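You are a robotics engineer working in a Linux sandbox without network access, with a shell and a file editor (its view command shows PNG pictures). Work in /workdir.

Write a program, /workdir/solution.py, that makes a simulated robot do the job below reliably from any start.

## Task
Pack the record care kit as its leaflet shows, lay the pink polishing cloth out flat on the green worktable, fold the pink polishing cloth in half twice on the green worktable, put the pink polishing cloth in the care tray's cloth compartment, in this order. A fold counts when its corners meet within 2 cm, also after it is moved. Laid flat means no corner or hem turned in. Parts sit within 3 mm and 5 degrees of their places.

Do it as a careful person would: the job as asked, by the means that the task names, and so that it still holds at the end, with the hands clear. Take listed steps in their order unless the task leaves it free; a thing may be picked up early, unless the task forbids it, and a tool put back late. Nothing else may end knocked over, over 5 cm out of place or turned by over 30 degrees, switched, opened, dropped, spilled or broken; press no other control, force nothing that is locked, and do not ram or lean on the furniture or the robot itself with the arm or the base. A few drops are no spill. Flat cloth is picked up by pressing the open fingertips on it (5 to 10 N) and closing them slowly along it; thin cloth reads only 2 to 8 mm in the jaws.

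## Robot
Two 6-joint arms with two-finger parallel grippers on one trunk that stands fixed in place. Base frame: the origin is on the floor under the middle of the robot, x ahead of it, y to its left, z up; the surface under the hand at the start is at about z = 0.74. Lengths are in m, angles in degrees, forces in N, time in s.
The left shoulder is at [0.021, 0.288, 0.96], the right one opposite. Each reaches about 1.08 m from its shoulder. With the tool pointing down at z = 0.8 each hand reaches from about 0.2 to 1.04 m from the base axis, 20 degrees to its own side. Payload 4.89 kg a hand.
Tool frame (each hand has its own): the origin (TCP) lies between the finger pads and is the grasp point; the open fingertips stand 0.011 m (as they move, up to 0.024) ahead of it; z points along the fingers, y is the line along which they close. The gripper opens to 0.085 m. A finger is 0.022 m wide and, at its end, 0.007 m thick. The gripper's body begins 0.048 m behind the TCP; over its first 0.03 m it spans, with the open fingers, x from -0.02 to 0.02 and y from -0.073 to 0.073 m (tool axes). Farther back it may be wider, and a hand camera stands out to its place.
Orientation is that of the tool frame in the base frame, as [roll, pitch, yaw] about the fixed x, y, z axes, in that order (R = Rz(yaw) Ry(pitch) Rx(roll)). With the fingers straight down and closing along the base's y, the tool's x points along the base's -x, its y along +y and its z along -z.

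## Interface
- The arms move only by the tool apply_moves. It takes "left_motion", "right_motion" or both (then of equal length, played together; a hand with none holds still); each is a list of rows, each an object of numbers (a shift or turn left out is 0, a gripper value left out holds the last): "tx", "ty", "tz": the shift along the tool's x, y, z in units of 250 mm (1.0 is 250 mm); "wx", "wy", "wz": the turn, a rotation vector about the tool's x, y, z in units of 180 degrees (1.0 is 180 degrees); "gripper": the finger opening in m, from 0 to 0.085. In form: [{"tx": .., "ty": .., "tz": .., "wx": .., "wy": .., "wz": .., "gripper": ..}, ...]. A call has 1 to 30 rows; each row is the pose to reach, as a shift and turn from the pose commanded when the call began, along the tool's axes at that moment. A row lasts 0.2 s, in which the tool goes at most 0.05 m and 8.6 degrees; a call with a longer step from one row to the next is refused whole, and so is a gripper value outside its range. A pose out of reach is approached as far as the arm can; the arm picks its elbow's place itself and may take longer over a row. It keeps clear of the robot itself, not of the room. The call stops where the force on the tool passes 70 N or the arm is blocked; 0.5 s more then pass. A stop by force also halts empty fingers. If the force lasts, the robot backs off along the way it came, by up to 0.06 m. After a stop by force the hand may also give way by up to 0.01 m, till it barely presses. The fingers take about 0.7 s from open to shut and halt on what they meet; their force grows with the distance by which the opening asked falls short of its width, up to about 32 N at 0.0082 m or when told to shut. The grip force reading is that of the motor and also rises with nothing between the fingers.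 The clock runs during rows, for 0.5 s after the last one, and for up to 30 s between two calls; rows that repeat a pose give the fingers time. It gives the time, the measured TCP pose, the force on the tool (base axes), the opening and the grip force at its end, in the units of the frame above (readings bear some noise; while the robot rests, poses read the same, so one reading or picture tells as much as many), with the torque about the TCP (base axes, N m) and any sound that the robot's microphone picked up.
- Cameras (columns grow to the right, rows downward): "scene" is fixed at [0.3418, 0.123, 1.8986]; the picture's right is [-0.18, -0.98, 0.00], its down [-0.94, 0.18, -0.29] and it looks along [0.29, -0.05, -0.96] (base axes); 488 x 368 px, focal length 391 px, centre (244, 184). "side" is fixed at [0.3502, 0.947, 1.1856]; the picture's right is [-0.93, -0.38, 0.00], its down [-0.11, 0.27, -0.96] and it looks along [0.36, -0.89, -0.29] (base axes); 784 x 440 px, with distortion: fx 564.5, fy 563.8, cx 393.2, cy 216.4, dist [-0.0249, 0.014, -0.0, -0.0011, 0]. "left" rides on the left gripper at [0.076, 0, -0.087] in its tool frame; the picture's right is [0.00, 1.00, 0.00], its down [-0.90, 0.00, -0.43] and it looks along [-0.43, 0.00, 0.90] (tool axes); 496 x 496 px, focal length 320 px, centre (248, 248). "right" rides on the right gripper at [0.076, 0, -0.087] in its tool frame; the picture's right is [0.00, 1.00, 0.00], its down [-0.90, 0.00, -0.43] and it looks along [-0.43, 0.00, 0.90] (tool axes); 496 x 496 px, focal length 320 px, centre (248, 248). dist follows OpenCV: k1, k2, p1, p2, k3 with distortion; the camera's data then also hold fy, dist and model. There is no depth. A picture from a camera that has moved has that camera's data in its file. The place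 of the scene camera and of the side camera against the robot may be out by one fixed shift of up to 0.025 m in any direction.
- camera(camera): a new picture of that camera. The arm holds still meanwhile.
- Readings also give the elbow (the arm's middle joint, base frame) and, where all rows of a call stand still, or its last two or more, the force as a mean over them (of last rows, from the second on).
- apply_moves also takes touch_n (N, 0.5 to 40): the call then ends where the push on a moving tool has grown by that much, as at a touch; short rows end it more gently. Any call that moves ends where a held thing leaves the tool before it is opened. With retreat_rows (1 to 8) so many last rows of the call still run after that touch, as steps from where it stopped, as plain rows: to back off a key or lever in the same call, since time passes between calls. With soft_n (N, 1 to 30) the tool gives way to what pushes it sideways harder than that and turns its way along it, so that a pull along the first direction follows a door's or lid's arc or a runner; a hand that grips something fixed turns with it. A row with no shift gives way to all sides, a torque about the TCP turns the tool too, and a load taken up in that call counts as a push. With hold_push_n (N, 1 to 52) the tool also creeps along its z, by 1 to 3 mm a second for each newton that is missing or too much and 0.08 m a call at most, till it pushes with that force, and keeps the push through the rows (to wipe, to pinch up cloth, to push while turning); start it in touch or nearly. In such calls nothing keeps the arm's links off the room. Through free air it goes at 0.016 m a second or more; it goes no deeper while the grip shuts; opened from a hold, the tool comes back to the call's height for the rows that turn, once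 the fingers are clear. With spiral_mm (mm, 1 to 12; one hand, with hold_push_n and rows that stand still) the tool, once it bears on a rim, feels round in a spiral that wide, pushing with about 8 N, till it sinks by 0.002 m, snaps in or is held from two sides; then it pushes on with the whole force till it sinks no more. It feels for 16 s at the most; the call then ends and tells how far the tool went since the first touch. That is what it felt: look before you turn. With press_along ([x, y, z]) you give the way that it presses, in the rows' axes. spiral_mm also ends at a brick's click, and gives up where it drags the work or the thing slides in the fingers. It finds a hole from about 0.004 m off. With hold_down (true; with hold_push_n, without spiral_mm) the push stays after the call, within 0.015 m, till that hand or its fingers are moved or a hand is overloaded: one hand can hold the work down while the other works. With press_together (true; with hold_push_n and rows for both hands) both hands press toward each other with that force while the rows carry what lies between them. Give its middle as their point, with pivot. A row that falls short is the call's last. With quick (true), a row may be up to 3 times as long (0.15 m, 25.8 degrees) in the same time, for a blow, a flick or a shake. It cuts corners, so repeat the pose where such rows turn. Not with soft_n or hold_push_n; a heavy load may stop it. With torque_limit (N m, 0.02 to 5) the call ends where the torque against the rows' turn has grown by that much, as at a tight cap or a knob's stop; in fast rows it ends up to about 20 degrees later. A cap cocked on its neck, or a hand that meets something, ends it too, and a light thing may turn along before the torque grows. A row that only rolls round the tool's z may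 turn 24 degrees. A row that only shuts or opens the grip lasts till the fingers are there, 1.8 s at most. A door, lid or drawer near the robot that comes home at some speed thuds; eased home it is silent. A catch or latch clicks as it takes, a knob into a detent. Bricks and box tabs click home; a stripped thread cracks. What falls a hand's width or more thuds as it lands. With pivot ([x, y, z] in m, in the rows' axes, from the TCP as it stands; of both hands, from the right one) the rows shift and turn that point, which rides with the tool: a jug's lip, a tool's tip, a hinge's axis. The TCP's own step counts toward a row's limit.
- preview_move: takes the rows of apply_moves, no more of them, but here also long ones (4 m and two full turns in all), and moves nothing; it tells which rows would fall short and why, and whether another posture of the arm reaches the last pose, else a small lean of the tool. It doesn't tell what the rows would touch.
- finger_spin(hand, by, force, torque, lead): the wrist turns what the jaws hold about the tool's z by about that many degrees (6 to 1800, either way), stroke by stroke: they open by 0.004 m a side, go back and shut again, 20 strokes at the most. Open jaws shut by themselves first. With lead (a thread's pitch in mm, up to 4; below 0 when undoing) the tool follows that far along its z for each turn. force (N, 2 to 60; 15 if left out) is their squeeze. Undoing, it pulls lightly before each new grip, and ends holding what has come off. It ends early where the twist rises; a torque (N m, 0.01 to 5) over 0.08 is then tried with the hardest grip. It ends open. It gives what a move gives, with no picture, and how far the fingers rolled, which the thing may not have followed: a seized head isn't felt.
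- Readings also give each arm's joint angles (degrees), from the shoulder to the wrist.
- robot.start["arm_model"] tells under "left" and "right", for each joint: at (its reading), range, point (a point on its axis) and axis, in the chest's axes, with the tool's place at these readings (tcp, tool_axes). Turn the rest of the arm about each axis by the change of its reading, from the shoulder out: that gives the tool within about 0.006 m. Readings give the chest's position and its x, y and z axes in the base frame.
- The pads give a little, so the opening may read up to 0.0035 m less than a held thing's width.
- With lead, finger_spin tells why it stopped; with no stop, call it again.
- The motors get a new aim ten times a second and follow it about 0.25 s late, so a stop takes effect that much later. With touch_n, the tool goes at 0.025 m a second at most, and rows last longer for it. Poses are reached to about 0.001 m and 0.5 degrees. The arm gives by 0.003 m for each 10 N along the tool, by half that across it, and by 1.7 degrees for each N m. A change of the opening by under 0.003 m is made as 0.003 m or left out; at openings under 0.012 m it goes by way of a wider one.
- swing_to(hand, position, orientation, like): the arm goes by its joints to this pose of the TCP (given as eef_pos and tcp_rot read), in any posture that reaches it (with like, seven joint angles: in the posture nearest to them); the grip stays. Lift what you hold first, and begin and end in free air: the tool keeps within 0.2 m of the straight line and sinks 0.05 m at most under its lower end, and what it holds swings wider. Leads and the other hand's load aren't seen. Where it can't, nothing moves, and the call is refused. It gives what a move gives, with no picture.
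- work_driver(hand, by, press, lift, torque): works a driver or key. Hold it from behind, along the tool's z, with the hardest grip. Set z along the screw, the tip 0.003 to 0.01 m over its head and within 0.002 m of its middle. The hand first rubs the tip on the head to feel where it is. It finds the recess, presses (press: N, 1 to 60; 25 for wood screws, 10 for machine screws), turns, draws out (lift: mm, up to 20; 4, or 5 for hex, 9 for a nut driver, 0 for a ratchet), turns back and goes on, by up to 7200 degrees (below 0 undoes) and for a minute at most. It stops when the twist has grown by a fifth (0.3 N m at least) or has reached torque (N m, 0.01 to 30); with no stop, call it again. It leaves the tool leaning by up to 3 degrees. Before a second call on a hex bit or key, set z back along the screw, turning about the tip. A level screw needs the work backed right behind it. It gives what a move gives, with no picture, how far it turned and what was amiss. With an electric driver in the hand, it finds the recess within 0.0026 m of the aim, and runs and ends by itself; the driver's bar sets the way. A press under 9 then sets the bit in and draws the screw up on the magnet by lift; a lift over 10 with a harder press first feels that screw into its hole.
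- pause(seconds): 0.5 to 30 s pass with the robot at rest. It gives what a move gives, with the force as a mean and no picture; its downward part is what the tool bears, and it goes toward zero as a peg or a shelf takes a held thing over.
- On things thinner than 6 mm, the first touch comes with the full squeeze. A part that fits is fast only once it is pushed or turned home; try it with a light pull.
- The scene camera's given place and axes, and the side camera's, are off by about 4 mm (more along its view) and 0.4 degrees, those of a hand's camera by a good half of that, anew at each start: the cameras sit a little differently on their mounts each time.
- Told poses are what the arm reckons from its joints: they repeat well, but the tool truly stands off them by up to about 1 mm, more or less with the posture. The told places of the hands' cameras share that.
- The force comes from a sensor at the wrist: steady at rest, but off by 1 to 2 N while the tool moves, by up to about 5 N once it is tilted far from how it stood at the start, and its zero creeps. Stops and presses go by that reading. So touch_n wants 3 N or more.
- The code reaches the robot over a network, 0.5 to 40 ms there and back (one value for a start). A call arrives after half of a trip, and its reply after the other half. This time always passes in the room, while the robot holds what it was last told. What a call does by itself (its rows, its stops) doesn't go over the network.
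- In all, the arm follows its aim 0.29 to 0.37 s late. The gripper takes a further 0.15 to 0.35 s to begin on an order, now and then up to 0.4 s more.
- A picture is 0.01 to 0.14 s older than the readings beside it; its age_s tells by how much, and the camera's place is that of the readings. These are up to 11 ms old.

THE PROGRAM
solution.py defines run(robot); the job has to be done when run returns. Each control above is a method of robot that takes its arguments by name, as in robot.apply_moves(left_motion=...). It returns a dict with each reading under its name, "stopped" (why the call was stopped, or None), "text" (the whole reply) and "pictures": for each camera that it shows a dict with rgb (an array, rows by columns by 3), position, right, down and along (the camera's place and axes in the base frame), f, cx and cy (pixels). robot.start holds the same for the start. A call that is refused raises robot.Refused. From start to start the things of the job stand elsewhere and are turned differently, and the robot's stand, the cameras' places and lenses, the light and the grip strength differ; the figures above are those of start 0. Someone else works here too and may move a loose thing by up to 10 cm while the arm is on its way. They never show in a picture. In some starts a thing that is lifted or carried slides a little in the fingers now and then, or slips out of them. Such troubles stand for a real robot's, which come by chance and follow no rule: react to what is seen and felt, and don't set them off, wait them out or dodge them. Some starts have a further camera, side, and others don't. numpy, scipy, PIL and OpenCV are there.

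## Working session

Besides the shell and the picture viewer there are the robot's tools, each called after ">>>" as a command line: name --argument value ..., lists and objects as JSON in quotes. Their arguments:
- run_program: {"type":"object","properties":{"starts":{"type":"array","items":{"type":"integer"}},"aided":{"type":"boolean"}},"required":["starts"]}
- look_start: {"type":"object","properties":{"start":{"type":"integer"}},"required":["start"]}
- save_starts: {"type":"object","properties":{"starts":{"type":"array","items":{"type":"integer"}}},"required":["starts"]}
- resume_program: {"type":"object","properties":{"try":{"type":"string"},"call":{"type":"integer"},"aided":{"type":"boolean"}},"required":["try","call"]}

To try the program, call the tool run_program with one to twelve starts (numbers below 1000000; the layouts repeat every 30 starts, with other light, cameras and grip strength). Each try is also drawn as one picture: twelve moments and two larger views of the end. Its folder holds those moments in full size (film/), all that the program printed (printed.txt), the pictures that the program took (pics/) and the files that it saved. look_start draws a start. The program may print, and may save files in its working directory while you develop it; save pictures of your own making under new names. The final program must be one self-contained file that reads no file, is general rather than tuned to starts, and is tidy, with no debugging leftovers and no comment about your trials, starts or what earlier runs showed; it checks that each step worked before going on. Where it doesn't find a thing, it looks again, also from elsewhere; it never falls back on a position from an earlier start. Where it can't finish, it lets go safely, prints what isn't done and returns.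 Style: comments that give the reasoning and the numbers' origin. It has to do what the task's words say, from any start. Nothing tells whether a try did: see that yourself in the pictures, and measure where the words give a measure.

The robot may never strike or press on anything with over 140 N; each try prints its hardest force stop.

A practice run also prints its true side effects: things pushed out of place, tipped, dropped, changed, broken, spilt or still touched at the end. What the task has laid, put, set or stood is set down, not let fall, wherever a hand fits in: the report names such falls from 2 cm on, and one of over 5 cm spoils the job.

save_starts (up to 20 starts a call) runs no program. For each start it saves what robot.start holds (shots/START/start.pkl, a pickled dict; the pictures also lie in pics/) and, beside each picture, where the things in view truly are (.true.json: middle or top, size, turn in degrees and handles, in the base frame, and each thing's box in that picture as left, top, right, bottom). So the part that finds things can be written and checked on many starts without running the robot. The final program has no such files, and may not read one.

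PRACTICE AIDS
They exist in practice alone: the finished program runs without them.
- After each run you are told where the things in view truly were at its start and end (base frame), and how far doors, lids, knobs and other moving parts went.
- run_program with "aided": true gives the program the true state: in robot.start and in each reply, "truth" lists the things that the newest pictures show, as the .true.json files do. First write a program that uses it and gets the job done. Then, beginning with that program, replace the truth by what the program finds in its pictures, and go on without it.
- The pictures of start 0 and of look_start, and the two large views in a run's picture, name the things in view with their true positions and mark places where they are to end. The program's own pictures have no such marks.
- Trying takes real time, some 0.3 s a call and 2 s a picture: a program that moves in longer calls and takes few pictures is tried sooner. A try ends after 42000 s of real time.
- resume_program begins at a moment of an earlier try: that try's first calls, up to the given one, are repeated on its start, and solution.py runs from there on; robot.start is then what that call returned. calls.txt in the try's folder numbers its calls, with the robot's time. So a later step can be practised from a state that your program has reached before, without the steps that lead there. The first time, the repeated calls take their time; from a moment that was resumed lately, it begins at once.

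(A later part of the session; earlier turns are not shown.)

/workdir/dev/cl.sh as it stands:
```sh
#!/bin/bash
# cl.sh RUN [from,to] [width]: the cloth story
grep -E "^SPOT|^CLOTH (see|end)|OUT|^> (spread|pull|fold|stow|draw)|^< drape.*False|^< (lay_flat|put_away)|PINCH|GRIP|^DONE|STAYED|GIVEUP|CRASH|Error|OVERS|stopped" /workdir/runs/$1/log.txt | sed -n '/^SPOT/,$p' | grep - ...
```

>>> run_program --starts '[0,2,6,7,8,12,13,16,21,23,26,28]' --aided true

```text
start 0: the program ran to its end; ended at 589 s after 356 calls; force stops 0; side effects: none; picture: runs/035_start0/film.png
truly, at the start (base frame, m): record care tray middle [0.677, -0.2, 0.761], turned -90.0 degrees; blue cleaner bottle middle [0.448, 0.067, 0.788], turned -36.0 degrees; orange cleaner bottle middle [0.53, -0.385, 0.776], turned -93.0 degrees; yellow stylus brush middle [0.54, -0.08, 0.774], turned -18.0 degrees; silver record weight middle [0.465, -0.03, 0.768], turned -87.0 degrees; black stylus scale middle [0.465, -0.365, 0.76], turned -84.0 degrees; walnut record brush middle [0.462, -0.221, 0.765], turned -85.0 degrees; green bubble level middle [0.448, -0.094, 0.76], turned -167.0 degrees; brass spindle adapter middle [0.53, -0.31, 0.765], turned -88.0 degrees; red stylus box middle [0.521, -0.135, 0.762], turned 92.0 degrees; purple stylus gel pot middle [0.533, -0.232, 0.762], turned -95.0 degrees; pink polishing cloth middle [0.774, 0.306, 0.758], its own corners [[0.811, 0.411, 0.741], [0.788, 0.335, 0.741], [0.833, 0.23, 0.741], [0.701, 0.235, 0.772]], 26% lying open; green worktable top [0.72, -0.18, 0.74], turned -90.0 degrees; care tray's cloth compartment top [0.677, -0.079, 0.755], turned -90.0 degrees; beige work board middle [0.605, -0.2, 0.744], turned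 -90.0 degrees
truly, at the end (base frame, m): record care tray middle [0.677, -0.2, 0.761], turned -90.0 degrees; blue cleaner bottle middle [0.736, -0.254, 0.802], turned -15.0 degrees; orange cleaner bottle middle [0.735, -0.317, 0.782], turned -105.0 degrees; yellow stylus brush middle [0.734, -0.375, 0.78], turned -63.0 degrees; silver record weight middle [0.675, -0.265, 0.774], turned -88.0 degrees; black stylus scale middle [0.676, -0.36, 0.766], turned -90.0 degrees; walnut record brush middle [0.615, -0.286, 0.771], turned -90.0 degrees; green bubble level middle [0.615, -0.379, 0.766], turned 76.0 degrees; brass spindle adapter middle [0.735, -0.195, 0.771], turned 2.0 degrees; red stylus box middle [0.674, -0.193, 0.768], turned 0.0 degrees; purple stylus gel pot middle [0.617, -0.195, 0.768], turned 8.0 degrees; pink polishing cloth middle [0.556, 0.182, 0.743], its own corners [[0.422, 0.07, 0.75], [0.443, 0.313, 0.741], [0.69, 0.303, 0.746], [0.671, 0.048, 0.741]], 95% lying open; green worktable top [0.72, -0.18, 0.74], turned -90.0 degrees; care tray's cloth compartment top [0.677, -0.079, 0.755], turned -90.0 degrees; beige work board middle [0.605, -0.2, 0.744], turned -90.0 degrees

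start 2: the program ran to its end; ended at 516 s after 339 calls; force stops 0; side effects: none; picture: runs/035_start2/film.png
truly, at the start (base frame, m): record care tray middle [0.727, -0.15, 0.761], turned -90.0 degrees; blue cleaner bottle middle [0.641, 0.119, 0.788], turned 103.0 degrees; orange cleaner bottle middle [0.569, -0.325, 0.776], turned 73.0 degrees; yellow stylus brush middle [0.58, -0.032, 0.774], turned -90.0 degrees; silver record weight middle [0.499, 0.164, 0.759], turned -108.0 degrees; black stylus scale middle [0.515, -0.315, 0.76], turned -84.0 degrees; walnut record brush middle [0.515, -0.19, 0.765], turned -94.0 degrees; green bubble level middle [0.49, -0.017, 0.76], turned -22.0 degrees; brass spindle adapter middle [0.58, -0.26, 0.765], turned -88.0 degrees; red stylus box middle [0.597, -0.105, 0.762], turned -64.0 degrees; purple stylus gel pot middle [0.589, -0.175, 0.762], turned -104.0 degrees; pink polishing cloth middle [0.798, 0.383, 0.759], its own corners [[0.818, 0.485, 0.741], [0.821, 0.392, 0.741], [0.855, 0.278, 0.741], [0.72, 0.408, 0.741]], 30% lying open; green worktable top [0.77, -0.13, 0.74], turned -90.0 degrees; care tray's cloth compartment top [0.727, -0.029, 0.755], turned -90.0 degrees; beige work board middle [0.655, -0.15, 0.744], turned -90.0 degrees
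truly, at the end (base frame, m): record care tray middle [0.727, -0.15, 0.761], turned -90.0 degrees; blue cleaner bottle middle [0.785, -0.205, 0.802], turned 122.0 degrees; orange cleaner bottle middle [0.785, -0.267, 0.782], turned 56.0 degrees; yellow stylus brush middle [0.784, -0.324, 0.78], turned -136.0 degrees; silver record weight middle [0.725, -0.215, 0.774], turned -107.0 degrees; black stylus scale middle [0.727, -0.309, 0.766], turned -90.0 degrees; walnut record brush middle [0.665, -0.236, 0.772], turned 90.0 degrees; green bubble level middle [0.665, -0.329, 0.766], turned -118.0 degrees; brass spindle adapter middle [0.785, -0.145, 0.771], turned 2.0 degrees; red stylus box middle [0.725, -0.142, 0.768], turned 0.0 degrees; purple stylus gel pot middle [0.667, -0.145, 0.768], turned -25.0 degrees; pink polishing cloth middle [0.589, 0.243, 0.744], its own corners [[0.506, 0.11, 0.741], [0.498, 0.351, 0.75], [0.709, 0.376, 0.741], [0.681, 0.139, 0.741]], 79% lying open; green worktable top [0.77, -0.13, 0.74], turned -90.0 degrees; care tray's cloth compartment top [0.727, -0.029, 0.755], turned -90.0 degrees; beige work board middle [0.655, -0.15, 0.744], turned -90.0 degrees

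start 6: the program ran to its end; ended at 736 s after 452 calls; force stops 0; side effects: none; picture: runs/035_start6/film.png
truly, at the start (base frame, m): record care tray middle [0.527, -0.2, 0.761], turned -90.0 degrees; blue cleaner bottle middle [0.425, 0.087, 0.788], turned -117.0 degrees; orange cleaner bottle middle [0.399, -0.375, 0.776], turned 25.0 degrees; yellow stylus brush middle [0.393, -0.072, 0.774], turned 57.0 degrees; silver record weight middle [0.288, -0.02, 0.768], turned -77.0 degrees; black stylus scale middle [0.307, -0.431, 0.758], turned 145.0 degrees; walnut record brush middle [0.315, -0.24, 0.765], turned -94.0 degrees; green bubble level middle [0.319, -0.142, 0.76], turned -110.0 degrees; brass spindle adapter middle [0.38, -0.31, 0.765], turned -88.0 degrees; red stylus box middle [0.38, -0.148, 0.762], turned -85.0 degrees; purple stylus gel pot middle [0.383, -0.232, 0.762], turned -95.0 degrees; pink polishing cloth middle [0.646, 0.368, 0.757], its own corners [[0.667, 0.485, 0.741], [0.661, 0.384, 0.741], [0.722, 0.296, 0.741], [0.547, 0.36, 0.741]], 33% lying open; green worktable top [0.57, -0.18, 0.74], turned -90.0 degrees; care tray's cloth compartment top [0.527, -0.079, 0.755], turned -90.0 degrees; beige work board middle [0.455, -0.2, 0.744], turned -90.0 degrees; care kit leaflet middle [0.95, 0.257, 0.975], turned -91.0 degrees
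truly, at the end (base frame, m): record care tray middle [0.527, -0.2, 0.761], turned -90.0 degrees; blue cleaner bottle middle [0.586, -0.255, 0.802], turned -119.0 degrees; orange cleaner bottle middle [0.585, -0.318, 0.782], turned 12.0 degrees; yellow stylus brush middle [0.585, -0.374, 0.78], turned 14.0 degrees; silver record weight middle [0.525, -0.265, 0.774], turned 143.0 degrees; black stylus scale middle [0.528, -0.359, 0.766], turned -90.0 degrees; walnut record brush middle [0.466, -0.287, 0.771], turned 90.0 degrees; green bubble level middle [0.464, -0.379, 0.766], turned 161.0 degrees; brass spindle adapter middle [0.586, -0.195, 0.771], turned 6.0 degrees; red stylus box middle [0.525, -0.193, 0.768], turned -180.0 degrees; purple stylus gel pot middle [0.467, -0.195, 0.768], turned 16.0 degrees; pink polishing cloth middle [0.563, 0.165, 0.745], its own corners [[0.446, 0.28, 0.744], [0.689, 0.253, 0.759], [0.692, 0.13, 0.744], [0.451, 0.151, 0.753]], 68% lying open; green worktable top [0.57, -0.18, 0.74], turned -90.0 degrees; care tray's cloth compartment top [0.527, -0.079, 0.755], turned -90.0 degrees; beige work board middle [0.455, -0.2, 0.744], turned -90.0 degrees

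start 7: the program ran to its end; ended at 595 s after 360 calls; force stops 0; side effects: none; picture: runs/035_start7/film.png
truly, at the start (base frame, m): record care tray middle [0.677, -0.1, 0.761], turned -90.0 degrees; blue cleaner bottle middle [0.518, 0.159, 0.788], turned -105.0 degrees; orange cleaner bottle middle [0.525, -0.298, 0.776], turned -48.0 degrees; yellow stylus brush middle [0.53, 0.018, 0.774], turned -90.0 degrees; silver record weight middle [0.432, 0.099, 0.768], turned -173.0 degrees; black stylus scale middle [0.465, -0.265, 0.76], turned -84.0 degrees; walnut record brush middle [0.465, -0.14, 0.765], turned -94.0 degrees; green bubble level middle [0.421, -0.02, 0.757], turned 103.0 degrees; brass spindle adapter middle [0.538, -0.235, 0.765], turned -179.0 degrees; red stylus box middle [0.53, -0.048, 0.762], turned -85.0 degrees; purple stylus gel pot middle [0.528, -0.117, 0.762], turned 1.0 degrees; pink polishing cloth middle [0.834, 0.44, 0.758], its own corners [[0.802, 0.539, 0.741], [0.857, 0.484, 0.741], [0.927, 0.426, 0.741], [0.761, 0.377, 0.741]], 28% lying open; green worktable top [0.72, -0.08, 0.74], turned -90.0 degrees; care tray's cloth compartment top [0.677, 0.021, 0.755], turned -90.0 degrees; beige work board middle [0.605, -0.1, 0.744], turned -90.0 degrees
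truly, at the end (base frame, m): record care tray middle [0.677, -0.1, 0.761], turned -90.0 degrees; blue cleaner bottle middle [0.735, -0.155, 0.802], turned -91.0 degrees; orange cleaner bottle middle [0.736, -0.217, 0.782], turned -63.0 degrees; yellow stylus brush middle [0.735, -0.274, 0.78], turned -137.0 degrees; silver record weight middle [0.675, -0.165, 0.774], turned -180.0 degrees; black stylus scale middle [0.677, -0.26, 0.766], turned -90.0 degrees; walnut record brush middle [0.615, -0.186, 0.771], turned -90.0 degrees; green bubble level middle [0.615, -0.28, 0.766], turned 11.0 degrees; brass spindle adapter middle [0.735, -0.095, 0.771], turned -87.0 degrees; red stylus box middle [0.675, -0.093, 0.768], turned 0.0 degrees; purple stylus gel pot middle [0.617, -0.095, 0.768], turned 109.0 degrees; pink polishing cloth middle [0.634, 0.323, 0.75], its own corners [[0.717, 0.191, 0.746], [0.517, 0.309, 0.741], [0.709, 0.416, 0.755], [0.705, 0.405, 0.751]], 48% lying open; green worktable top [0.72, -0.08, 0.74], turned -90.0 degrees; care tray's cloth compartment top [0.677, 0.021, 0.755], turned -90.0 degrees; beige work board middle [0.605, -0.1, 0.744], turned -90.0 degrees; care kit leaflet middle [1.098, 0.332, 0.975], turned -87.0 degrees

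start 8: the program ran to its end; ended at 719 s after 422 calls; force stops 0; side effects: none; picture: runs/035_start8/film.png
truly, at the start (base frame, m): record care tray middle [0.577, -0.2, 0.761], turned -90.0 degrees; blue cleaner bottle middle [0.428, 0.098, 0.758], turned -180.0 degrees; orange cleaner bottle middle [0.43, -0.385, 0.776], turned -93.0 degrees; yellow stylus brush middle [0.43, -0.082, 0.774], turned -90.0 degrees; silver record weight middle [0.322, -0.013, 0.766], turned 14.0 degrees; black stylus scale middle [0.359, -0.427, 0.758], turned -156.0 degrees; walnut record brush middle [0.365, -0.24, 0.765], turned -94.0 degrees; green bubble level middle [0.32, -0.086, 0.756], turned -101.0 degrees; brass spindle adapter middle [0.43, -0.31, 0.765], turned -88.0 degrees; red stylus box middle [0.42, -0.128, 0.762], turned -131.0 degrees; purple stylus gel pot middle [0.433, -0.232, 0.762], turned -95.0 degrees; pink polishing cloth middle [0.675, 0.321, 0.756], its own corners [[0.704, 0.432, 0.742], [0.715, 0.345, 0.744], [0.736, 0.227, 0.741], [0.58, 0.34, 0.741]], 33% lying open; green worktable top [0.62, -0.18, 0.74], turned -90.0 degrees; care tray's cloth compartment top [0.577, -0.079, 0.755], turned -90.0 degrees; care kit leaflet middle [1.008, 0.258, 0.975], turned -90.0 degrees; box leaflet middle [0.995, -0.63, 0.975], turned -90.0 degrees
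truly, at the end (base frame, m): record care tray middle [0.577, -0.2, 0.761], turned -90.0 degrees; blue cleaner bottle middle [0.635, -0.255, 0.802], turned 68.0 degrees; orange cleaner bottle middle [0.635, -0.317, 0.782], turned -104.0 degrees; yellow stylus brush middle [0.635, -0.374, 0.78], turned -135.0 degrees; silver record weight middle [0.575, -0.265, 0.774], turned 15.0 degrees; black stylus scale middle [0.577, -0.359, 0.766], turned -90.0 degrees; walnut record brush middle [0.515, -0.285, 0.772], turned 90.0 degrees; green bubble level middle [0.515, -0.379, 0.766], turned 164.0 degrees; brass spindle adapter middle [0.635, -0.194, 0.771], turned 3.0 degrees; red stylus box middle [0.575, -0.193, 0.768], turned 0.0 degrees; purple stylus gel pot middle [0.517, -0.195, 0.768], turned 5.0 degrees; pink polishing cloth middle [0.601, 0.265, 0.745], its own corners [[0.489, 0.333, 0.765], [0.716, 0.318, 0.76], [0.717, 0.152, 0.747], [0.526, 0.207, 0.741]], 60% lying open; green worktable top [0.62, -0.18, 0.74], turned -90.0 degrees; care tray's cloth compartment top [0.577, -0.079, 0.755], turned -90.0 degrees; care kit leaflet middle [1.008, 0.258, 0.975], turned -90.0 degrees

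start 12: the program ran to its end; ended at 576 s after 345 calls; force stops 0; side effects: none; picture: runs/035_start12/film.png
truly, at the start (base frame, m): record care tray middle [0.534, -0.21, 0.761], turned 95.0 degrees; blue cleaner bottle middle [0.466, 0.149, 0.788], turned -174.0 degrees; orange cleaner bottle middle [0.38, -0.335, 0.776], turned -93.0 degrees; yellow stylus brush middle [0.366, -0.007, 0.774], turned -1.0 degrees; silver record weight middle [0.306, 0.046, 0.768], turned -168.0 degrees; black stylus scale middle [0.315, -0.315, 0.76], turned -84.0 degrees; walnut record brush middle [0.315, -0.19, 0.765], turned -94.0 degrees; green bubble level middle [0.289, -0.069, 0.76], turned 53.0 degrees; brass spindle adapter middle [0.38, -0.26, 0.765], turned -88.0 degrees; red stylus box middle [0.38, -0.098, 0.762], turned -85.0 degrees; purple stylus gel pot middle [0.383, -0.182, 0.762], turned -95.0 degrees; pink polishing cloth middle [0.549, 0.414, 0.759], its own corners [[0.546, 0.527, 0.743], [0.581, 0.445, 0.741], [0.633, 0.349, 0.741], [0.474, 0.373, 0.741]], 30% lying open; green worktable top [0.57, -0.13, 0.74], turned -90.0 degrees; care tray's cloth compartment top [0.544, -0.33, 0.755], turned 95.0 degrees; beige work board middle [0.455, -0.15, 0.744], turned -90.0 degrees
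truly, at the end (base frame, m): record care tray middle [0.535, -0.211, 0.761], turned 95.0 degrees; blue cleaner bottle middle [0.473, -0.162, 0.802], turned 44.0 degrees; orange cleaner bottle middle [0.468, -0.1, 0.782], turned 62.0 degrees; yellow stylus brush middle [0.464, -0.043, 0.78], turned 110.0 degrees; silver record weight middle [0.532, -0.146, 0.774], turned 177.0 degrees; black stylus scale middle [0.522, -0.052, 0.766], turned 95.0 degrees; walnut record brush middle [0.591, -0.119, 0.771], turned 95.0 degrees; green bubble level middle [0.582, -0.027, 0.766], turned 141.0 degrees; red stylus box middle [0.538, -0.218, 0.768], turned -175.0 degrees; purple stylus gel pot middle [0.596, -0.211, 0.768], turned -138.0 degrees; pink polishing cloth middle [0.494, 0.26, 0.744], its own corners [[0.447, 0.086, 0.754], [0.571, 0.253, 0.741], [0.456, 0.445, 0.741], [0.601, 0.252, 0.751]], 47% lying open; care tray's cloth compartment top [0.545, -0.332, 0.755], turned 95.0 degrees; beige work board middle [0.455, -0.15, 0.744], turned -90.0 degrees

start 13: the program ran to its end; ended at 639 s after 382 calls; force stops 0; side effects: none; picture: runs/035_start13/film.png
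truly, at the start (base frame, m): record care tray middle [0.627, -0.25, 0.761], turned -90.0 degrees; blue cleaner bottle middle [0.515, 0.022, 0.788], turned 137.0 degrees; orange cleaner bottle middle [0.491, -0.442, 0.776], turned -176.0 degrees; yellow stylus brush middle [0.48, -0.132, 0.774], turned -90.0 degrees; silver record weight middle [0.389, -0.107, 0.768], turned 171.0 degrees; black stylus scale middle [0.408, -0.485, 0.756], turned 180.0 degrees; walnut record brush middle [0.415, -0.29, 0.765], turned -94.0 degrees; green bubble level middle [0.392, -0.18, 0.76], turned 19.0 degrees; brass spindle adapter middle [0.48, -0.36, 0.765], turned -88.0 degrees; red stylus box middle [0.493, -0.195, 0.762], turned -111.0 degrees; purple stylus gel pot middle [0.487, -0.292, 0.762], turned 122.0 degrees; pink polishing cloth middle [0.679, 0.285, 0.757], its own corners [[0.685, 0.404, 0.741], [0.703, 0.303, 0.741], [0.764, 0.221, 0.741], [0.58, 0.271, 0.741]], 33% lying open; green worktable top [0.67, -0.23, 0.74], turned -90.0 degrees; care tray's cloth compartment top [0.627, -0.129, 0.755], turned -90.0 degrees; beige work board middle [0.555, -0.25, 0.744], turned -90.0 degrees
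truly, at the end (base frame, m): record care tray middle [0.629, -0.253, 0.761], turned -91.0 degrees; orange cleaner bottle middle [0.686, -0.372, 0.782], turned 171.0 degrees; yellow stylus brush middle [0.685, -0.429, 0.78], turned -136.0 degrees; silver record weight middle [0.626, -0.318, 0.774], turned 168.0 degrees; black stylus scale middle [0.627, -0.414, 0.766], turned -90.0 degrees; walnut record brush middle [0.566, -0.34, 0.771], turned 89.0 degrees; green bubble level middle [0.566, -0.432, 0.766], turned -74.0 degrees; brass spindle adapter middle [0.687, -0.249, 0.771], turned 5.0 degrees; red stylus box middle [0.627, -0.246, 0.768], turned -1.0 degrees; purple stylus gel pot middle [0.569, -0.247, 0.768], turned -123.0 degrees; pink polishing cloth middle [0.662, 0.202, 0.747], its own corners [[0.682, 0.058, 0.745], [0.706, 0.251, 0.76], [0.55, 0.322, 0.741], [0.621, 0.239, 0.766]], 44% lying open; green worktable top [0.67, -0.23, 0.74], turned -90.0 degrees; care tray's cloth compartment top [0.631, -0.132, 0.755], turned -91.0 degrees; beige work board middle [0.555, -0.25, 0.744], turned -90.0 degrees; care kit leaflet middle [1.048, 0.201, 0.975], turned -91.0 degrees

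start 16: the program ran to its end; ended at 577 s after 353 calls; force stops 0; side effects: none; picture: runs/035_start16/film.png
truly, at the start (base frame, m): record care tray middle [0.727, -0.2, 0.761], turned -90.0 degrees; blue cleaner bottle middle [0.475, 0.09, 0.758], turned 4.0 degrees; orange cleaner bottle middle [0.58, -0.385, 0.776], turned -93.0 degrees; yellow stylus brush middle [0.58, -0.082, 0.774], turned -90.0 degrees; silver record weight middle [0.653, 0.105, 0.759], turned -23.0 degrees; black stylus scale middle [0.512, -0.399, 0.76], turned -34.0 degrees; walnut record brush middle [0.515, -0.24, 0.765], turned -94.0 degrees; green bubble level middle [0.536, -0.089, 0.76], turned 7.0 degrees; brass spindle adapter middle [0.58, -0.31, 0.765], turned -88.0 degrees; red stylus box middle [0.574, -0.174, 0.762], turned 171.0 degrees; purple stylus gel pot middle [0.583, -0.232, 0.762], turned -95.0 degrees; pink polishing cloth middle [0.897, 0.384, 0.759], its own corners [[0.852, 0.467, 0.741], [0.892, 0.393, 0.741], [0.991, 0.353, 0.742], [0.855, 0.368, 0.741]], 28% lying open; green worktable top [0.77, -0.18, 0.74], turned -90.0 degrees; care tray's cloth compartment top [0.727, -0.079, 0.755], turned -90.0 degrees; beige work board middle [0.655, -0.2, 0.744], turned -90.0 degrees
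truly, at the end (base frame, m): record care tray middle [0.727, -0.2, 0.761], turned -91.0 degrees; blue cleaner bottle middle [0.785, -0.256, 0.802], turned 94.0 degrees; orange cleaner bottle middle [0.784, -0.318, 0.782], turned -108.0 degrees; yellow stylus brush middle [0.782, -0.376, 0.78], turned -138.0 degrees; silver record weight middle [0.724, -0.264, 0.774], turned -25.0 degrees; black stylus scale middle [0.724, -0.36, 0.766], turned -91.0 degrees; walnut record brush middle [0.663, -0.287, 0.771], turned 89.0 degrees; green bubble level middle [0.663, -0.379, 0.766], turned -83.0 degrees; brass spindle adapter middle [0.784, -0.197, 0.771], turned -1.0 degrees; red stylus box middle [0.725, -0.193, 0.768], turned -1.0 degrees; purple stylus gel pot middle [0.667, -0.194, 0.768], turned -25.0 degrees; pink polishing cloth middle [0.641, 0.2, 0.744], its own corners [[0.523, 0.27, 0.741], [0.751, 0.313, 0.748], [0.767, 0.076, 0.745], [0.525, 0.072, 0.741]], 86% lying open; green worktable top [0.77, -0.18, 0.74], turned -90.0 degrees; care tray's cloth compartment top [0.729, -0.079, 0.755], turned -91.0 degrees; beige work board middle [0.655, -0.2, 0.744], turned -90.0 degrees; care kit leaflet middle [1.156, 0.263, 0.975], turned -90.0 degrees

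start 21: the program ran to its end; ended at 717 s after 426 calls; force stops 0; side effects: none; picture: runs/035_start21/film.png
truly, at the start (base frame, m): record care tray middle [0.677, -0.15, 0.761], turned -90.0 degrees; blue cleaner bottle middle [0.475, 0.14, 0.758], turned -178.0 degrees; orange cleaner bottle middle [0.53, -0.335, 0.776], turned -93.0 degrees; yellow stylus brush middle [0.523, -0.01, 0.774], turned -2.0 degrees; silver record weight middle [0.601, 0.123, 0.759], turned 86.0 degrees; black stylus scale middle [0.465, -0.315, 0.76], turned -84.0 degrees; walnut record brush middle [0.465, -0.19, 0.765], turned -94.0 degrees; green bubble level middle [0.418, -0.024, 0.756], turned -60.0 degrees; brass spindle adapter middle [0.53, -0.26, 0.765], turned -88.0 degrees; red stylus box middle [0.53, -0.098, 0.762], turned -85.0 degrees; purple stylus gel pot middle [0.539, -0.174, 0.762], turned -9.0 degrees; pink polishing cloth middle [0.772, 0.362, 0.758], its own corners [[0.782, 0.467, 0.741], [0.788, 0.376, 0.741], [0.846, 0.293, 0.741], [0.676, 0.363, 0.741]], 31% lying open; green worktable top [0.72, -0.13, 0.74], turned -90.0 degrees; care tray's cloth compartment top [0.677, -0.029, 0.755], turned -90.0 degrees; beige work board middle [0.605, -0.15, 0.744], turned -90.0 degrees; care kit leaflet middle [1.102, 0.312, 0.975], turned -91.0 degrees
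truly, at the end (base frame, m): record care tray middle [0.676, -0.15, 0.761], turned -90.0 degrees; blue cleaner bottle middle [0.734, -0.205, 0.802], turned -154.0 degrees; orange cleaner bottle middle [0.735, -0.267, 0.782], turned -105.0 degrees; yellow stylus brush middle [0.734, -0.326, 0.78], turned -48.0 degrees; silver record weight middle [0.674, -0.215, 0.774], turned 89.0 degrees; black stylus scale middle [0.676, -0.311, 0.766], turned -90.0 degrees; walnut record brush middle [0.615, -0.237, 0.771], turned 90.0 degrees; green bubble level middle [0.615, -0.329, 0.766], turned -148.0 degrees; brass spindle adapter middle [0.735, -0.146, 0.771], turned 0.0 degrees; red stylus box middle [0.674, -0.143, 0.768], turned 0.0 degrees; purple stylus gel pot middle [0.617, -0.145, 0.768], turned 101.0 degrees; pink polishing cloth middle [0.649, 0.272, 0.747], its own corners [[0.706, 0.369, 0.756], [0.705, 0.379, 0.745], [0.633, 0.322, 0.754], [0.708, 0.132, 0.756]], 41% lying open; green worktable top [0.72, -0.13, 0.74], turned -90.0 degrees; care tray's cloth compartment top [0.677, -0.029, 0.755], turned -90.0 degrees; beige work board middle [0.605, -0.15, 0.744], turned -90.0 degrees; care kit leaflet middle [1.102, 0.312, 0.975], turned -91.0 degrees

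start 23: the program ran to its end; ended at 615 s after 375 calls; force stops 0; side effects: none; picture: runs/035_start23/film.png
truly, at the start (base frame, m): record care tray middle [0.577, -0.3, 0.761], turned -90.0 degrees; blue cleaner bottle middle [0.332, -0.013, 0.758], turned -179.0 degrees; orange cleaner bottle middle [0.431, -0.51, 0.776], turned 12.0 degrees; yellow stylus brush middle [0.455, -0.167, 0.774], turned 38.0 degrees; silver record weight middle [0.428, 0.013, 0.759], turned 177.0 degrees; black stylus scale middle [0.357, -0.509, 0.76], turned -161.0 degrees; walnut record brush middle [0.365, -0.34, 0.765], turned -94.0 degrees; green bubble level middle [0.357, -0.2, 0.76], turned 4.0 degrees; brass spindle adapter middle [0.43, -0.41, 0.765], turned -88.0 degrees; red stylus box middle [0.443, -0.277, 0.762], turned -9.0 degrees; purple stylus gel pot middle [0.431, -0.346, 0.762], turned 177.0 degrees; pink polishing cloth middle [0.735, 0.251, 0.76], its own corners [[0.726, 0.357, 0.742], [0.747, 0.272, 0.741], [0.82, 0.189, 0.741], [0.645, 0.243, 0.741]], 30% lying open; green worktable top [0.62, -0.28, 0.74], turned -90.0 degrees; care tray's cloth compartment top [0.577, -0.179, 0.755], turned -90.0 degrees; beige work board middle [0.505, -0.3, 0.744], turned -90.0 degrees
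truly, at the end (base frame, m): record care tray middle [0.582, -0.301, 0.761], turned -91.0 degrees; blue cleaner bottle middle [0.64, -0.356, 0.802], turned 128.0 degrees; orange cleaner bottle middle [0.64, -0.419, 0.782], turned -6.0 degrees; yellow stylus brush middle [0.639, -0.476, 0.78], turned -8.0 degrees; silver record weight middle [0.579, -0.366, 0.774], turned 170.0 degrees; black stylus scale middle [0.581, -0.46, 0.766], turned -91.0 degrees; walnut record brush middle [0.52, -0.388, 0.771], turned 90.0 degrees; green bubble level middle [0.518, -0.479, 0.766], turned -88.0 degrees; brass spindle adapter middle [0.64, -0.297, 0.771], turned 0.0 degrees; red stylus box middle [0.579, -0.294, 0.768], turned 0.0 degrees; purple stylus gel pot middle [0.522, -0.296, 0.768], turned -35.0 degrees; pink polishing cloth middle [0.552, 0.123, 0.742], its own corners [[0.656, 0.265, 0.748], [0.694, 0.016, 0.744], [0.448, -0.017, 0.747], [0.438, 0.226, 0.741]], 96% lying open; green worktable top [0.62, -0.28, 0.74], turned -90.0 degrees; care tray's cloth compartment top [0.583, -0.18, 0.755], turned -91.0 degrees; beige work board middle [0.505, -0.3, 0.744], turned -90.0 degrees

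start 26: the program ran to its end; ended at 577 s after 356 calls; force stops 0; side effects: none; picture: runs/035_start26/film.png
truly, at the start (base frame, m): record care tray middle [0.577, -0.25, 0.761], turned -90.0 degrees; blue cleaner bottle middle [0.481, 0.044, 0.758], turned -3.0 degrees; orange cleaner bottle middle [0.451, -0.449, 0.776], turned 47.0 degrees; yellow stylus brush middle [0.418, -0.138, 0.774], turned 32.0 degrees; silver record weight middle [0.364, 0.038, 0.759], turned 13.0 degrees; black stylus scale middle [0.365, -0.415, 0.76], turned -84.0 degrees; walnut record brush middle [0.365, -0.29, 0.765], turned -94.0 degrees; green bubble level middle [0.319, -0.107, 0.756], turned -114.0 degrees; brass spindle adapter middle [0.433, -0.375, 0.765], turned -59.0 degrees; red stylus box middle [0.43, -0.198, 0.762], turned -85.0 degrees; purple stylus gel pot middle [0.433, -0.282, 0.762], turned -95.0 degrees; pink polishing cloth middle [0.634, 0.338, 0.756], its own corners [[0.616, 0.438, 0.741], [0.641, 0.36, 0.741], [0.727, 0.282, 0.741], [0.554, 0.308, 0.741]], 33% lying open; green worktable top [0.62, -0.23, 0.74], turned -90.0 degrees; care tray's cloth compartment top [0.577, -0.129, 0.755], turned -90.0 degrees; beige work board middle [0.505, -0.25, 0.744], turned -90.0 degrees
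truly, at the end (base frame, m): record care tray middle [0.577, -0.25, 0.761], turned -90.0 degrees; blue cleaner bottle middle [0.636, -0.305, 0.802], turned 30.0 degrees; orange cleaner bottle middle [0.635, -0.367, 0.782], turned 32.0 degrees; yellow stylus brush middle [0.636, -0.425, 0.78], turned -9.0 degrees; silver record weight middle [0.575, -0.315, 0.774], turned 12.0 degrees; black stylus scale middle [0.577, -0.409, 0.766], turned -90.0 degrees; walnut record brush middle [0.516, -0.337, 0.771], turned 90.0 degrees; green bubble level middle [0.516, -0.429, 0.766], turned 152.0 degrees; brass spindle adapter middle [0.635, -0.245, 0.771], turned 27.0 degrees; red stylus box middle [0.575, -0.243, 0.768], turned 180.0 degrees; purple stylus gel pot middle [0.517, -0.245, 0.768], turned 14.0 degrees; pink polishing cloth middle [0.554, 0.151, 0.744], its own corners [[0.436, 0.033, 0.753], [0.449, 0.261, 0.745], [0.648, 0.275, 0.741], [0.642, 0.029, 0.748]], 83% lying open; green worktable top [0.62, -0.23, 0.74], turned -90.0 degrees; care tray's cloth compartment top [0.577, -0.129, 0.755], turned -90.0 degrees; beige work board middle [0.505, -0.25, 0.744], turned -90.0 degrees

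start 28: the program ran to its end; ended at 629 s after 381 calls; force stops 0; side effects: none; picture: runs/035_start28/film.png
truly, at the start (base frame, m): record care tray middle [0.62, -0.322, 0.761], turned 88.0 degrees; blue cleaner bottle middle [0.474, 0.126, 0.788], turned -115.0 degrees; orange cleaner bottle middle [0.489, -0.342, 0.776], turned 34.0 degrees; yellow stylus brush middle [0.484, -0.027, 0.774], turned -91.0 degrees; silver record weight middle [0.373, 0.142, 0.759], turned 5.0 degrees; black stylus scale middle [0.435, -0.363, 0.76], turned -85.0 degrees; walnut record brush middle [0.416, -0.184, 0.765], turned -95.0 degrees; green bubble level middle [0.418, -0.069, 0.76], turned -92.0 degrees; brass spindle adapter middle [0.479, -0.255, 0.765], turned -89.0 degrees; red stylus box middle [0.486, -0.122, 0.762], turned -24.0 degrees; purple stylus gel pot middle [0.484, -0.177, 0.762], turned -96.0 degrees; pink polishing cloth middle [0.744, 0.413, 0.757], its own corners [[0.705, 0.526, 0.741], [0.757, 0.467, 0.743], [0.851, 0.405, 0.741], [0.665, 0.339, 0.741]], 35% lying open; green worktable top [0.67, -0.13, 0.74], turned -90.0 degrees; care tray's cloth compartment top [0.617, -0.442, 0.755], turned 88.0 degrees; beige work board middle [0.556, -0.146, 0.744], turned -91.0 degrees; care kit leaflet middle [1.045, 0.289, 0.975], turned -89.0 degrees
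truly, at the end (base frame, m): record care tray middle [0.62, -0.322, 0.761], turned 88.0 degrees; blue cleaner bottle middle [0.563, -0.265, 0.802], turned 93.0 degrees; orange cleaner bottle middle [0.565, -0.203, 0.782], turned -179.0 degrees; yellow stylus brush middle [0.567, -0.146, 0.78], turned 28.0 degrees; silver record weight middle [0.624, -0.256, 0.774], turned 8.0 degrees; black stylus scale middle [0.624, -0.162, 0.766], turned 88.0 degrees; walnut record brush middle [0.684, -0.236, 0.771], turned -92.0 degrees; green bubble level middle [0.687, -0.144, 0.766], turned -5.0 degrees; brass spindle adapter middle [0.562, -0.325, 0.771], turned 179.0 degrees; red stylus box middle [0.622, -0.328, 0.768], turned 178.0 degrees; purple stylus gel pot middle [0.68, -0.328, 0.768], turned -135.0 degrees; pink polishing cloth middle [0.547, 0.244, 0.744], its own corners [[0.454, 0.116, 0.741], [0.473, 0.355, 0.741], [0.669, 0.376, 0.745], [0.662, 0.12, 0.749]], 84% lying open; green worktable top [0.67, -0.13, 0.74], turned -90.0 degrees; care tray's cloth compartment top [0.617, -0.442, 0.755], turned 88.0 degrees; beige work board middle [0.556, -0.146, 0.744], turned -91.0 degrees; blue album cassette middle [0.542, 0.054, 0.477], turned -1.0 degrees
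```

```bash
cd /workdir; for s in 0 2 6 7 8 12 13 16 21 23 26 28; do echo "== $s: $(grep -c '^> pack' runs/035_start$s/log.txt) goes; $(grep -E '^RESULT' runs/035_start$s/log.txt | head -1 | cut -c1-150) | $(grep -B1 '^PACKED' runs/035_start$s/log.txt | head -1 | cut -c1-60) | $(grep -E 'GIVEUP|CRASH|^DONE' runs/035_start$s/log.txt) | $(grep -o 'real [0-9/]*' runs/035_start$s/log.txt | tail -1)"; grep -E "^CLOTH see|^> (spread|pull|fold|stow)" runs/035_start$s/log.txt | awk '/^CLOTH/{printf "%s ", $8} /^>/{printf "%s ", $2}'; echo; done
```

```text
== 0: 10 goes; RESULT parts not seated: [] | < all_seated  -> True | GIVEUP the cloth could not be laid flat | real 11/4286
0.26 spread 0.68 spread 0.94 spread 0.97 spread 0.89 spread 0.96 spread 0.91 spread 0.96 spread 0.94 spread 
== 2: 11 goes; RESULT parts not seated: [] | < all_seated  -> True | GIVEUP the cloth could not be laid flat | real 9/3605
0.3 pull 0.49 spread 0.89 spread 0.84 spread 0.84 spread 0.78 spread 0.81 spread 0.8 spread 0.77 spread 
== 6: 17 goes; RESULT parts not seated: [] | < all_seated  -> True | GIVEUP the cloth could not be laid flat | real 9/4933
0.33 spread 0.37 pull 0.32 spread 0.89 spread 0.83 spread 0.53 spread 0.27 spread 0.31 pull 0.4 spread 
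== 7: 11 goes; RESULT parts not seated: [] | < all_seated  -> True | GIVEUP the cloth could not be laid flat | real 13/4414
0.28 pull 0.64 spread 0.95 spread 0.88 spread 0.79 spread 0.79 spread 0.77 spread 0.79 spread 0.36 spread 
== 8: 11 goes; RESULT parts not seated: [] | < all_seated  -> True | GIVEUP the cloth could not be laid flat | real 10/5076
0.33 pull 0.71 spread 0.98 fold_once 0.52 fold_twice 0.27 0.27 spread 0.29 pull 0.38 spread 0.46 spread 0.49 spread 0.94 spread 0.93 spread 0.91 spread 0.93 spread 
== 12: 10 goes; RESULT parts not seated: [] | < all_seated  -> True | GIVEUP the cloth could not be laid flat | real 13/4303
0.3 spread 0.51 pull 0.47 spread 0.43 pull 0.25 spread 0.36 spread 0.39 pull 0.24 spread 0.3 spread 
== 13: 12 goes; RESULT parts not seated: [] | < all_seated  -> True | GIVEUP the cloth could not be laid flat | real 9/4549
0.33 spread 0.85 spread 0.93 spread 0.97 spread 0.94 spread 0.95 spread 0.97 spread 0.43 spread 0.35 spread 
== 16: 11 goes; RESULT parts not seated: [] | < all_seated  -> True | GIVEUP the cloth could not be laid flat | real 10/3913
0.28 pull 0.53 spread 0.9 spread 0.47 spread 0.68 pull 0.49 spread 0.66 spread 0.87 spread 0.9 spread 
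== 21: 11 goes; RESULT parts not seated: [] | < all_seated  -> True | GIVEUP the cloth could not be laid flat | real 9/4805
0.31 pull 0.81 spread 0.98 fold_once 0.51 fold_twice 0.46 0.46 spread 0.44 spread 0.43 spread 0.43 spread 0.41 spread 0.39 spread 0.39 spread 0.4 spread 0.4 spread 
== 23: 13 goes; RESULT parts not seated: [] | < all_seated  -> True | GIVEUP the cloth could not be laid flat | real 10/4362
0.3 pull 0.81 spread 0.8 spread 0.76 spread 0.84 spread 0.38 spread 0.37 spread 0.78 spread 0.82 spread 
== 26: 11 goes; RESULT parts not seated: [] | < all_seated  -> True | GIVEUP the cloth could not be laid flat | real 9/4436
0.33 pull 0.42 spread 0.58 pull 0.54 spread 0.57 spread 0.62 spread 0.37 spread 0.77 spread 0.81 spread 
== 28: 11 goes; RESULT parts not seated: [] | < all_seated  -> True | GIVEUP the cloth could not be laid flat | real 9/4573
0.35 spread 0.35 spread 0.64 pull 0.5 spread 0.45 spread 0.87 spread 0.87 spread 0.83 spread 0.88 spread 
```

```bash
cd /workdir; for s in 0 2 23; do echo == $s; dev/cl.sh 035_start$s 1,50 140; done
```

```text
== 0
SPOT [0.58  0.195] 0.9849999999999999 [0.72, -0.18, 0.74]
see 811,411,1 788,335,1 833,230,1 701,235,32 open 0.26 top 53 d 79 114 136 210 x 182 136
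  OUT sides [ 43. 201.  84. 207.] span 129 218 area 0.236 True 831,230:0.66*2 691,247:0.35- 805,408:0.31*0 743,190:0.30- 842,381:0.22-
> spread [-1. -0.]
  PINCH l 808,392 g66 lean0 -> 4.0; r 709,243 g66 lean16 -> 2.5;
  GRIP l:0/33 r:3/31 233 [-1. -0.]
see 428,317,15 587,332,1 626,80,1 461,83,28 open 0.68 top 29 d 160 255 167 237 x 309 280
  OUT sides [253. 165. 253. 174.] span 189 265 area 0.677 True 587,332:0.79*1 422,322:0.75*0 626,80:0.61*2 453,71:0.36*3
> spread [1. 0.]
  PINCH l 578,319 g66 lean0 -> 1.4; r 614,91 g66 lean0 -> 2.2;
  GRIP l:1/3 r:2/13 238 [1. 0.]
see 473,325,1 721,314,1 717,71,12 471,72,1 open 0.94 top 20 d 248 243 246 253 x 352 348
  OUT sides [247. 252. 243. 246.] span 251 257 area 0.918 True 474,326:0.66*0 715,68:0.65*2 719,316:0.44*1 473,75:0.44*3
> spread [-1. -0.]
 [221] apply 2  t 328.2 stopped in row 2 (left hand): the held thing left the tool;
  PINCH l 484,314 g66 lean0 -> 0.0; r 485,85 g66 lean0 -> 2.2;
  PINCH l 492,305 g42 lean0 -> 0.0;
see 476,298,13 716,313,1 720,57,6 470,56,1 open 0.97 top 13 d 241 256 250 242 x 343 356
  OUT sides [257. 242. 244. 248.] span 252 257 area 0.949 True 719,57:0.58*2 715,315:0.47*1 474,301:0.46*0 472,58:0.39*3
> spread [1. 0.]
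  PINCH l 700,77 g42 lean0 -> 2.9; r 492,78 g42 lean0 -> 0.0;
  PINCH r 484,69 g66 lean0 -> 2.2;
  GRIP l:2/35 r:3/12 206 [1. 0.]
see 491,74,10 483,322,1 727,320,18 720,84,13 open 0.89 top 21 d 248 245 236 229 x 341 336
  OUT sides [237. 245. 249. 232.] span 257 252 area 0.866 True 484,321:0.50*1 489,72:0.48*0 729,322:0.35*2 719,87:0.19*3
> spread [-1. -0.]
  PINCH l 496,310 g66 lean0 -> 2.2; r 499,84 g66 lean0 -> 1.4;
  GRIP l:1/9 r:0/31 245 [-1. -0.]
see 433,88,9 439,328,1 693,321,4 676,66,5 open 0.96 top 14 d 240 254 256 244 x 349 353
  OUT sides [253. 241. 246. 256.] span 255 255 area 0.947 True 694,320:0.76*2 676,66:0.64*3 438,327:0.49*1 431,87:0.46*0 452,79:0.12-
> spread [1. 0.]
  PINCH l 674,301 g42 lean0 -> 2.9; r 658,88 g42 lean0 -> 0.0;
  PINCH r 666,79 g66 lean0 -> 3.6;
  GRIP l:2/30 r:3/5 215 [1. 0.]
see 489,66,8 480,317,1 723,320,19 718,84,13 open 0.91 top 19 d 251 244 236 230 x 346 333
  OUT sides [236. 247. 252. 230.] span 255 260 area 0.883 True 480,316:0.54*1 729,326:0.52*2 489,64:0.52*0 708,81:0.19*3 717,88:0.18*3
> spread [-1. -0.]
 [302] apply 8 {'hold_push_n': 7.0} t 491.3 stopped in row 4 (left hand): the held thing left the tool;
  PINCH l 492,305 g66 lean0 -> 2.5; r 500,76 g66 lean0 -> 2.2;
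  GRIP l:1/14 r:0/28 245 [-1. -0.]
see 428,93,8 437,334,1 691,324,11 676,71,4 open 0.96 top 11 d 241 254 254 249 x 350 355
  OUT sides [255. 244. 250. 255.] span 255 258 area 0.964 True 693,325:0.76*2 437,335:0.57*1 426,92:0.57*0 676,71:0.55*3
> spread [1. 0.]
  PINCH l 672,306 g42 lean0 -> 3.2; r 656,91 g42 lean0 -> 1.4;
  GRIP l:2/27 r:3/26 211 [1. 0.]
see 494,56,9 478,308,1 724,317,14 742,80,1 open 0.94 top 16 d 253 247 238 249 x 348 349
  OUT sides [241. 248. 254. 248.] span 254 256 area 0.921 True 479,308:0.73*1 740,80:0.68*3 726,320:0.61*2 494,54:0.57*0
> spread [-1. -0.]
 [342] apply 2  t 567.5 stopped in row 2 (right hand): the held thing left the tool;
  PINCH l 491,297 g66 lean0 -> 2.2; r 505,65 g66 lean0 -> 0.0;
== 2
SPOT [0.615 0.245] 1.03 [0.77, -0.13, 0.74]
see 818,485,1 821,392,1 855,278,1 720,408,1 open 0.3 top 61 d 93 119 187 125 x 210 102
  OUT sides [157. 151.  82. 194.] span 177 231 area 0.293 True 822,495:0.70*0 853,280:0.63*2 717,410:0.41*3 865,470:0.31- 777,259:0.30-
> pull ([0.822 0.495],[-0.483  0.876],51.84,0.7037,0.479)
 [183] apply 8 {'hold_push_n': 7.0} t 226.4 stopped in row 4 (left hand): the held thing left the tool;
  PINCH l 829,481 g66 lean0 -> 2.1;
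> draw left,49.6,False
see 507,126,4 641,319,1 766,307,1 630,182,1 open 0.49 top 48 d 235 126 185 135 x 316 137
  OUT sides [ 89. 231. 125. 278.] span 304 223 area 0.479 True 766,309:0.76*2 642,320:0.61*1 501,133:0.50*0 690,153:0.21- 705,294:0.13-
> spread [-1. -0.]
  PINCH l 637,305 g66 lean0 -> 0.3; r 516,137 g66 lean0 -> 2.1;
  PINCH l 634,293 g42 lean0 -> 2.1;
  GRIP l:1/18 r:0/11 218 [-1. -0.]
see 489,122,1 469,371,1 716,356,1 662,124,1 open 0.89 top 30 d 250 247 238 173 x 326 313
  OUT sides [247. 252. 196. 257.] span 249 260 area 0.883 True 715,357:0.83*2 468,369:0.57*1 470,122:0.41- 660,102:0.27- 692,136:0.11-
> spread [1. 0.]
  PINCH l 703,346 g66 lean0 -> 2.1; r 655,117 g66 lean0 -> 3.5;
  GRIP l:2/7 r:3/13 238 [1. 0.]
see 585,75,1 525,323,1 735,364,1 748,125,1 open 0.84 top 24 d 255 214 239 170 x 326 298
  OUT sides [261. 228. 257. 202.] span 228 265 area 0.837 True 767,110:0.68- 509,320:0.61- 731,367:0.59*2 572,70:0.15*0
> spread [-1. -0.]
see 585,75,1 525,323,1 735,364,1 748,125,1 open 0.84 top 24 d 255 214 239 170 x 326 298
  OUT sides [260. 228. 256. 203.] span 229 265 area 0.834 True 767,111:0.67- 731,368:0.64*2 509,319:0.63- 570,70:0.20-
> spread [-1. -0.]
 [249] apply 2  t 350.7 stopped in row 2 (right hand): the held thing left the tool;
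  PINCH l 522,311 g66 lean0 -> 3.2; r 578,85 g66 lean0 -> 0.0;
  PINCH r 583,95 g42 lean0 -> 2.4;
  GRIP l:1/17 r:0/31 215 [-1. -0.]
see 482,107,1 513,353,4 711,357,1 662,126,1 open 0.78 top 25 d 248 198 236 181 x 339 272
  OUT sides [223. 247. 187. 256.] span 240 279 area 0.767 True 710,358:0.69*2 488,353:0.64- 472,109:0.44*0 652,104:0.31-
> spread [1. 0.]
  PINCH l 690,338 g42 lean0 -> 2.4; r 646,131 g42 lean0 -> 3.5;
  GRIP l:2/27 r:3/32 205 [1. 0.]
see 576,90,1 546,342,3 758,370,4 733,135,3 open 0.81 top 24 d 254 214 236 163 x 334 279
  OUT sides [247. 228. 260. 201.] span 236 273 area 0.802 True 762,125:0.69- 564,86:0.63*0 757,373:0.62*2 533,345:0.54*1 754,190:0.06-
> spread [-1. -0.]
  PINCH l 544,334 g66 lean0 -> 3.8; r 572,100 g66 lean0 -> 3.2;
  GRIP l:1/15 r:0/18 230 [-1. -0.]
see 502,115,1 497,355,10 698,381,1 677,143,1 open 0.8 top 19 d 240 203 239 177 x 330 278
  OUT sides [256. 221. 250. 195.] span 229 271 area 0.802 True 483,117:0.79- 697,382:0.73*2 476,368:0.70- 671,120:0.27-
> spread [1. 0.]
  PINCH l 678,361 g42 lean0 -> 2.4; r 661,147 g42 lean0 -> 2.8;
  GRIP l:2/25 r:3/16 201 [1. 0.]
see 573,92,1 543,340,8 758,365,3 734,136,5 open 0.77 top 31 d 250 217 230 167 x 330 279
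  OUT sides [243. 227. 261. 202.] span 232 267 area 0.761 True 755,369:0.69*2 561,88:0.65*0 761,124:0.57- 529,348:0.56-
> spread [-1. -0.]
  PINCH l 541,337 g66 lean0 -> 3.8; r 569,102 g66 lean0 -> 2.4;
  GRIP l:1/15 r:0/18 231 [-1. -0.]
GIVEUP the cloth could not be laid flat
end 506,110,1 498,351,10 709,376,1 681,139,1 open 0.79 top 21 d 241 213 239 177 x 335 280
== 23
SPOT [0.58 0.1 ] 0.9000000000000001 [0.62, -0.28, 0.74]
see 726,357,2 747,272,1 820,189,1 645,243,1 open 0.3 top 67 d 88 111 183 140 x 193 106
  OUT sides [172. 161. 135. 108.] span 169 215 area 0.297 True 646,242:0.69*3 821,186:0.60*2 729,351:0.31*0 779,342:0.23- 786,212:0.06-
> pull ([0.646 0.242],[-0.969  0.247],97.74,0.691,0.656)
  PINCH l 661,238 g66 lean0 -> 1.6;
> draw left,56.6,False
see 558,232,1 674,268,1 712,20,1 471,-7,1 open 0.81 top 23 d 121 251 243 254 x 262 342
  OUT sides [251. 177. 262. 239.] span 240 272 area 0.803 True 473,-9:0.78*3 711,19:0.65*2 675,267:0.64*1 498,254:0.40-
> spread [1. 0.]
 [217] apply 8 {'hold_push_n': 7.0} t 311.9 stopped in row 4 (right hand): the held thing left the tool;
  PINCH l 699,29 g66 lean0 -> 2.6; r 483,4 g66 lean0 -> 2.6;
  GRIP l:2/11 r:3/3 219 [1. 0.]
see 466,25,1 469,224,1 716,216,11 699,-17,1 open 0.8 top 31 d 199 247 234 237 x 315 333
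  OUT sides [247. 203. 257. 230.] span 260 232 area 0.799 True 470,225:0.65*1 452,22:0.57*0 709,-17:0.53*3 715,215:0.29*2
> spread [-1. -0.]
 [238] apply 2  t 359.6 stopped in row 2 (left hand): the held thing left the tool;
  PINCH l 487,203 g42 lean0 -> 0.0; r 474,39 g42 lean0 -> 2.9;
  PINCH l 480,212 g66 lean0 -> 1.9;
  GRIP l:1/14 r:0/47 168 [-1. -0.]
see 464,-37,10 445,189,12 674,216,5 679,-11,1 open 0.76 top 31 d 227 231 227 217 x 329 308
  OUT sides [241. 232. 226. 224.] span 252 248 area 0.769 True 674,215:0.70*2 460,-41:0.66*0 676,-25:0.65*3 445,189:0.53*1 436,-7:0.27-
> spread [1. 0.]
  PINCH l 664,203 g66 lean0 -> 1.9; r 665,-13 g66 lean0 -> 3.2;
  GRIP l:2/4 r:3/9 214 [1. 0.]
see 509,21,1 455,194,1 708,214,6 721,-3,1 open 0.84 top 27 d 181 254 217 213 x 277 331
  OUT sides [228. 255. 207. 241.] span 263 235 area 0.832 True 455,196:0.77*1 709,213:0.63*2 723,-13:0.50*3 484,-13:0.29-
> spread [-1. -0.]
  PINCH l 692,191 g42 lean0 -> 2.6; r 475,177 g42 lean0 -> 1.9;
 [282] apply 11  t 449.6 stopped in row 11 (right hand): the held thing left the tool;
> draw left,-50.8
see 663,208,1 660,51,2 462,6,2 579,138,2 open 0.38 top 36 d 157 203 176 109 x 285 119
  OUT sides [ 86. 291.  77. 235.] span 293 141 area 0.363 True 462,4:0.72*2 665,209:0.64*0 664,54:0.60*1 691,125:0.18- 532,-39:0.18-
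> spread [1. 0.]
 [300] apply 8 {'hold_push_n': 7.0} t 480.6 stopped in row 5 (left hand): the held thing left the tool;
 [302] apply 2  t 485.8 stopped in row 2 (left hand): the held thing left the tool;
  PINCH l 658,195 g66 lean0 -> 0.0; r 649,58 g66 lean0 -> 2.6;
  PINCH l 652,184 g42 lean0 -> 1.3;
  GRIP l:0/15 r:1/11 123 [1. 0.]
see 713,162,1 714,40,5 475,10,2 603,136,1 open 0.37 top 40 d 122 241 180 113 x 282 147
  OUT sides [127. 278.  12. 234.] span 274 175 area 0.358 True 713,161:0.82*0 478,10:0.69*2 602,138:0.50*3 728,85:0.15- 709,35:0.14*1
> spread [-1. -0.]
 [324] apply 8 {'hold_push_n': 7.0} t 522.5 stopped in row 5 (right hand): the held thing left the tool;
  PINCH l 611,112 g42 lean0 -> 1.9; r 493,12 g66 lean0 -> 2.6;
  GRIP l:3/25 r:2/24 203 [-1. -0.]
see 664,245,5 654,20,1 444,-17,6 446,217,1 open 0.78 top 30 d 225 213 234 220 x 342 286
  OUT sides [221. 234. 235. 246.] span 257 247 area 0.775 True 666,244:0.66*0 686,24:0.38- 432,215:0.28*3 444,-15:0.27*2
> spread [1. 0.]
 [344] apply 8 {'hold_push_n': 7.0} t 558.3 stopped in row 4 (right hand): the held thing left the tool;
  PINCH l 655,232 g66 lean0 -> 1.9; r 673,34 g66 lean0 -> 2.6;
  GRIP l:0/18 r:1/8 200 [1. 0.]
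```

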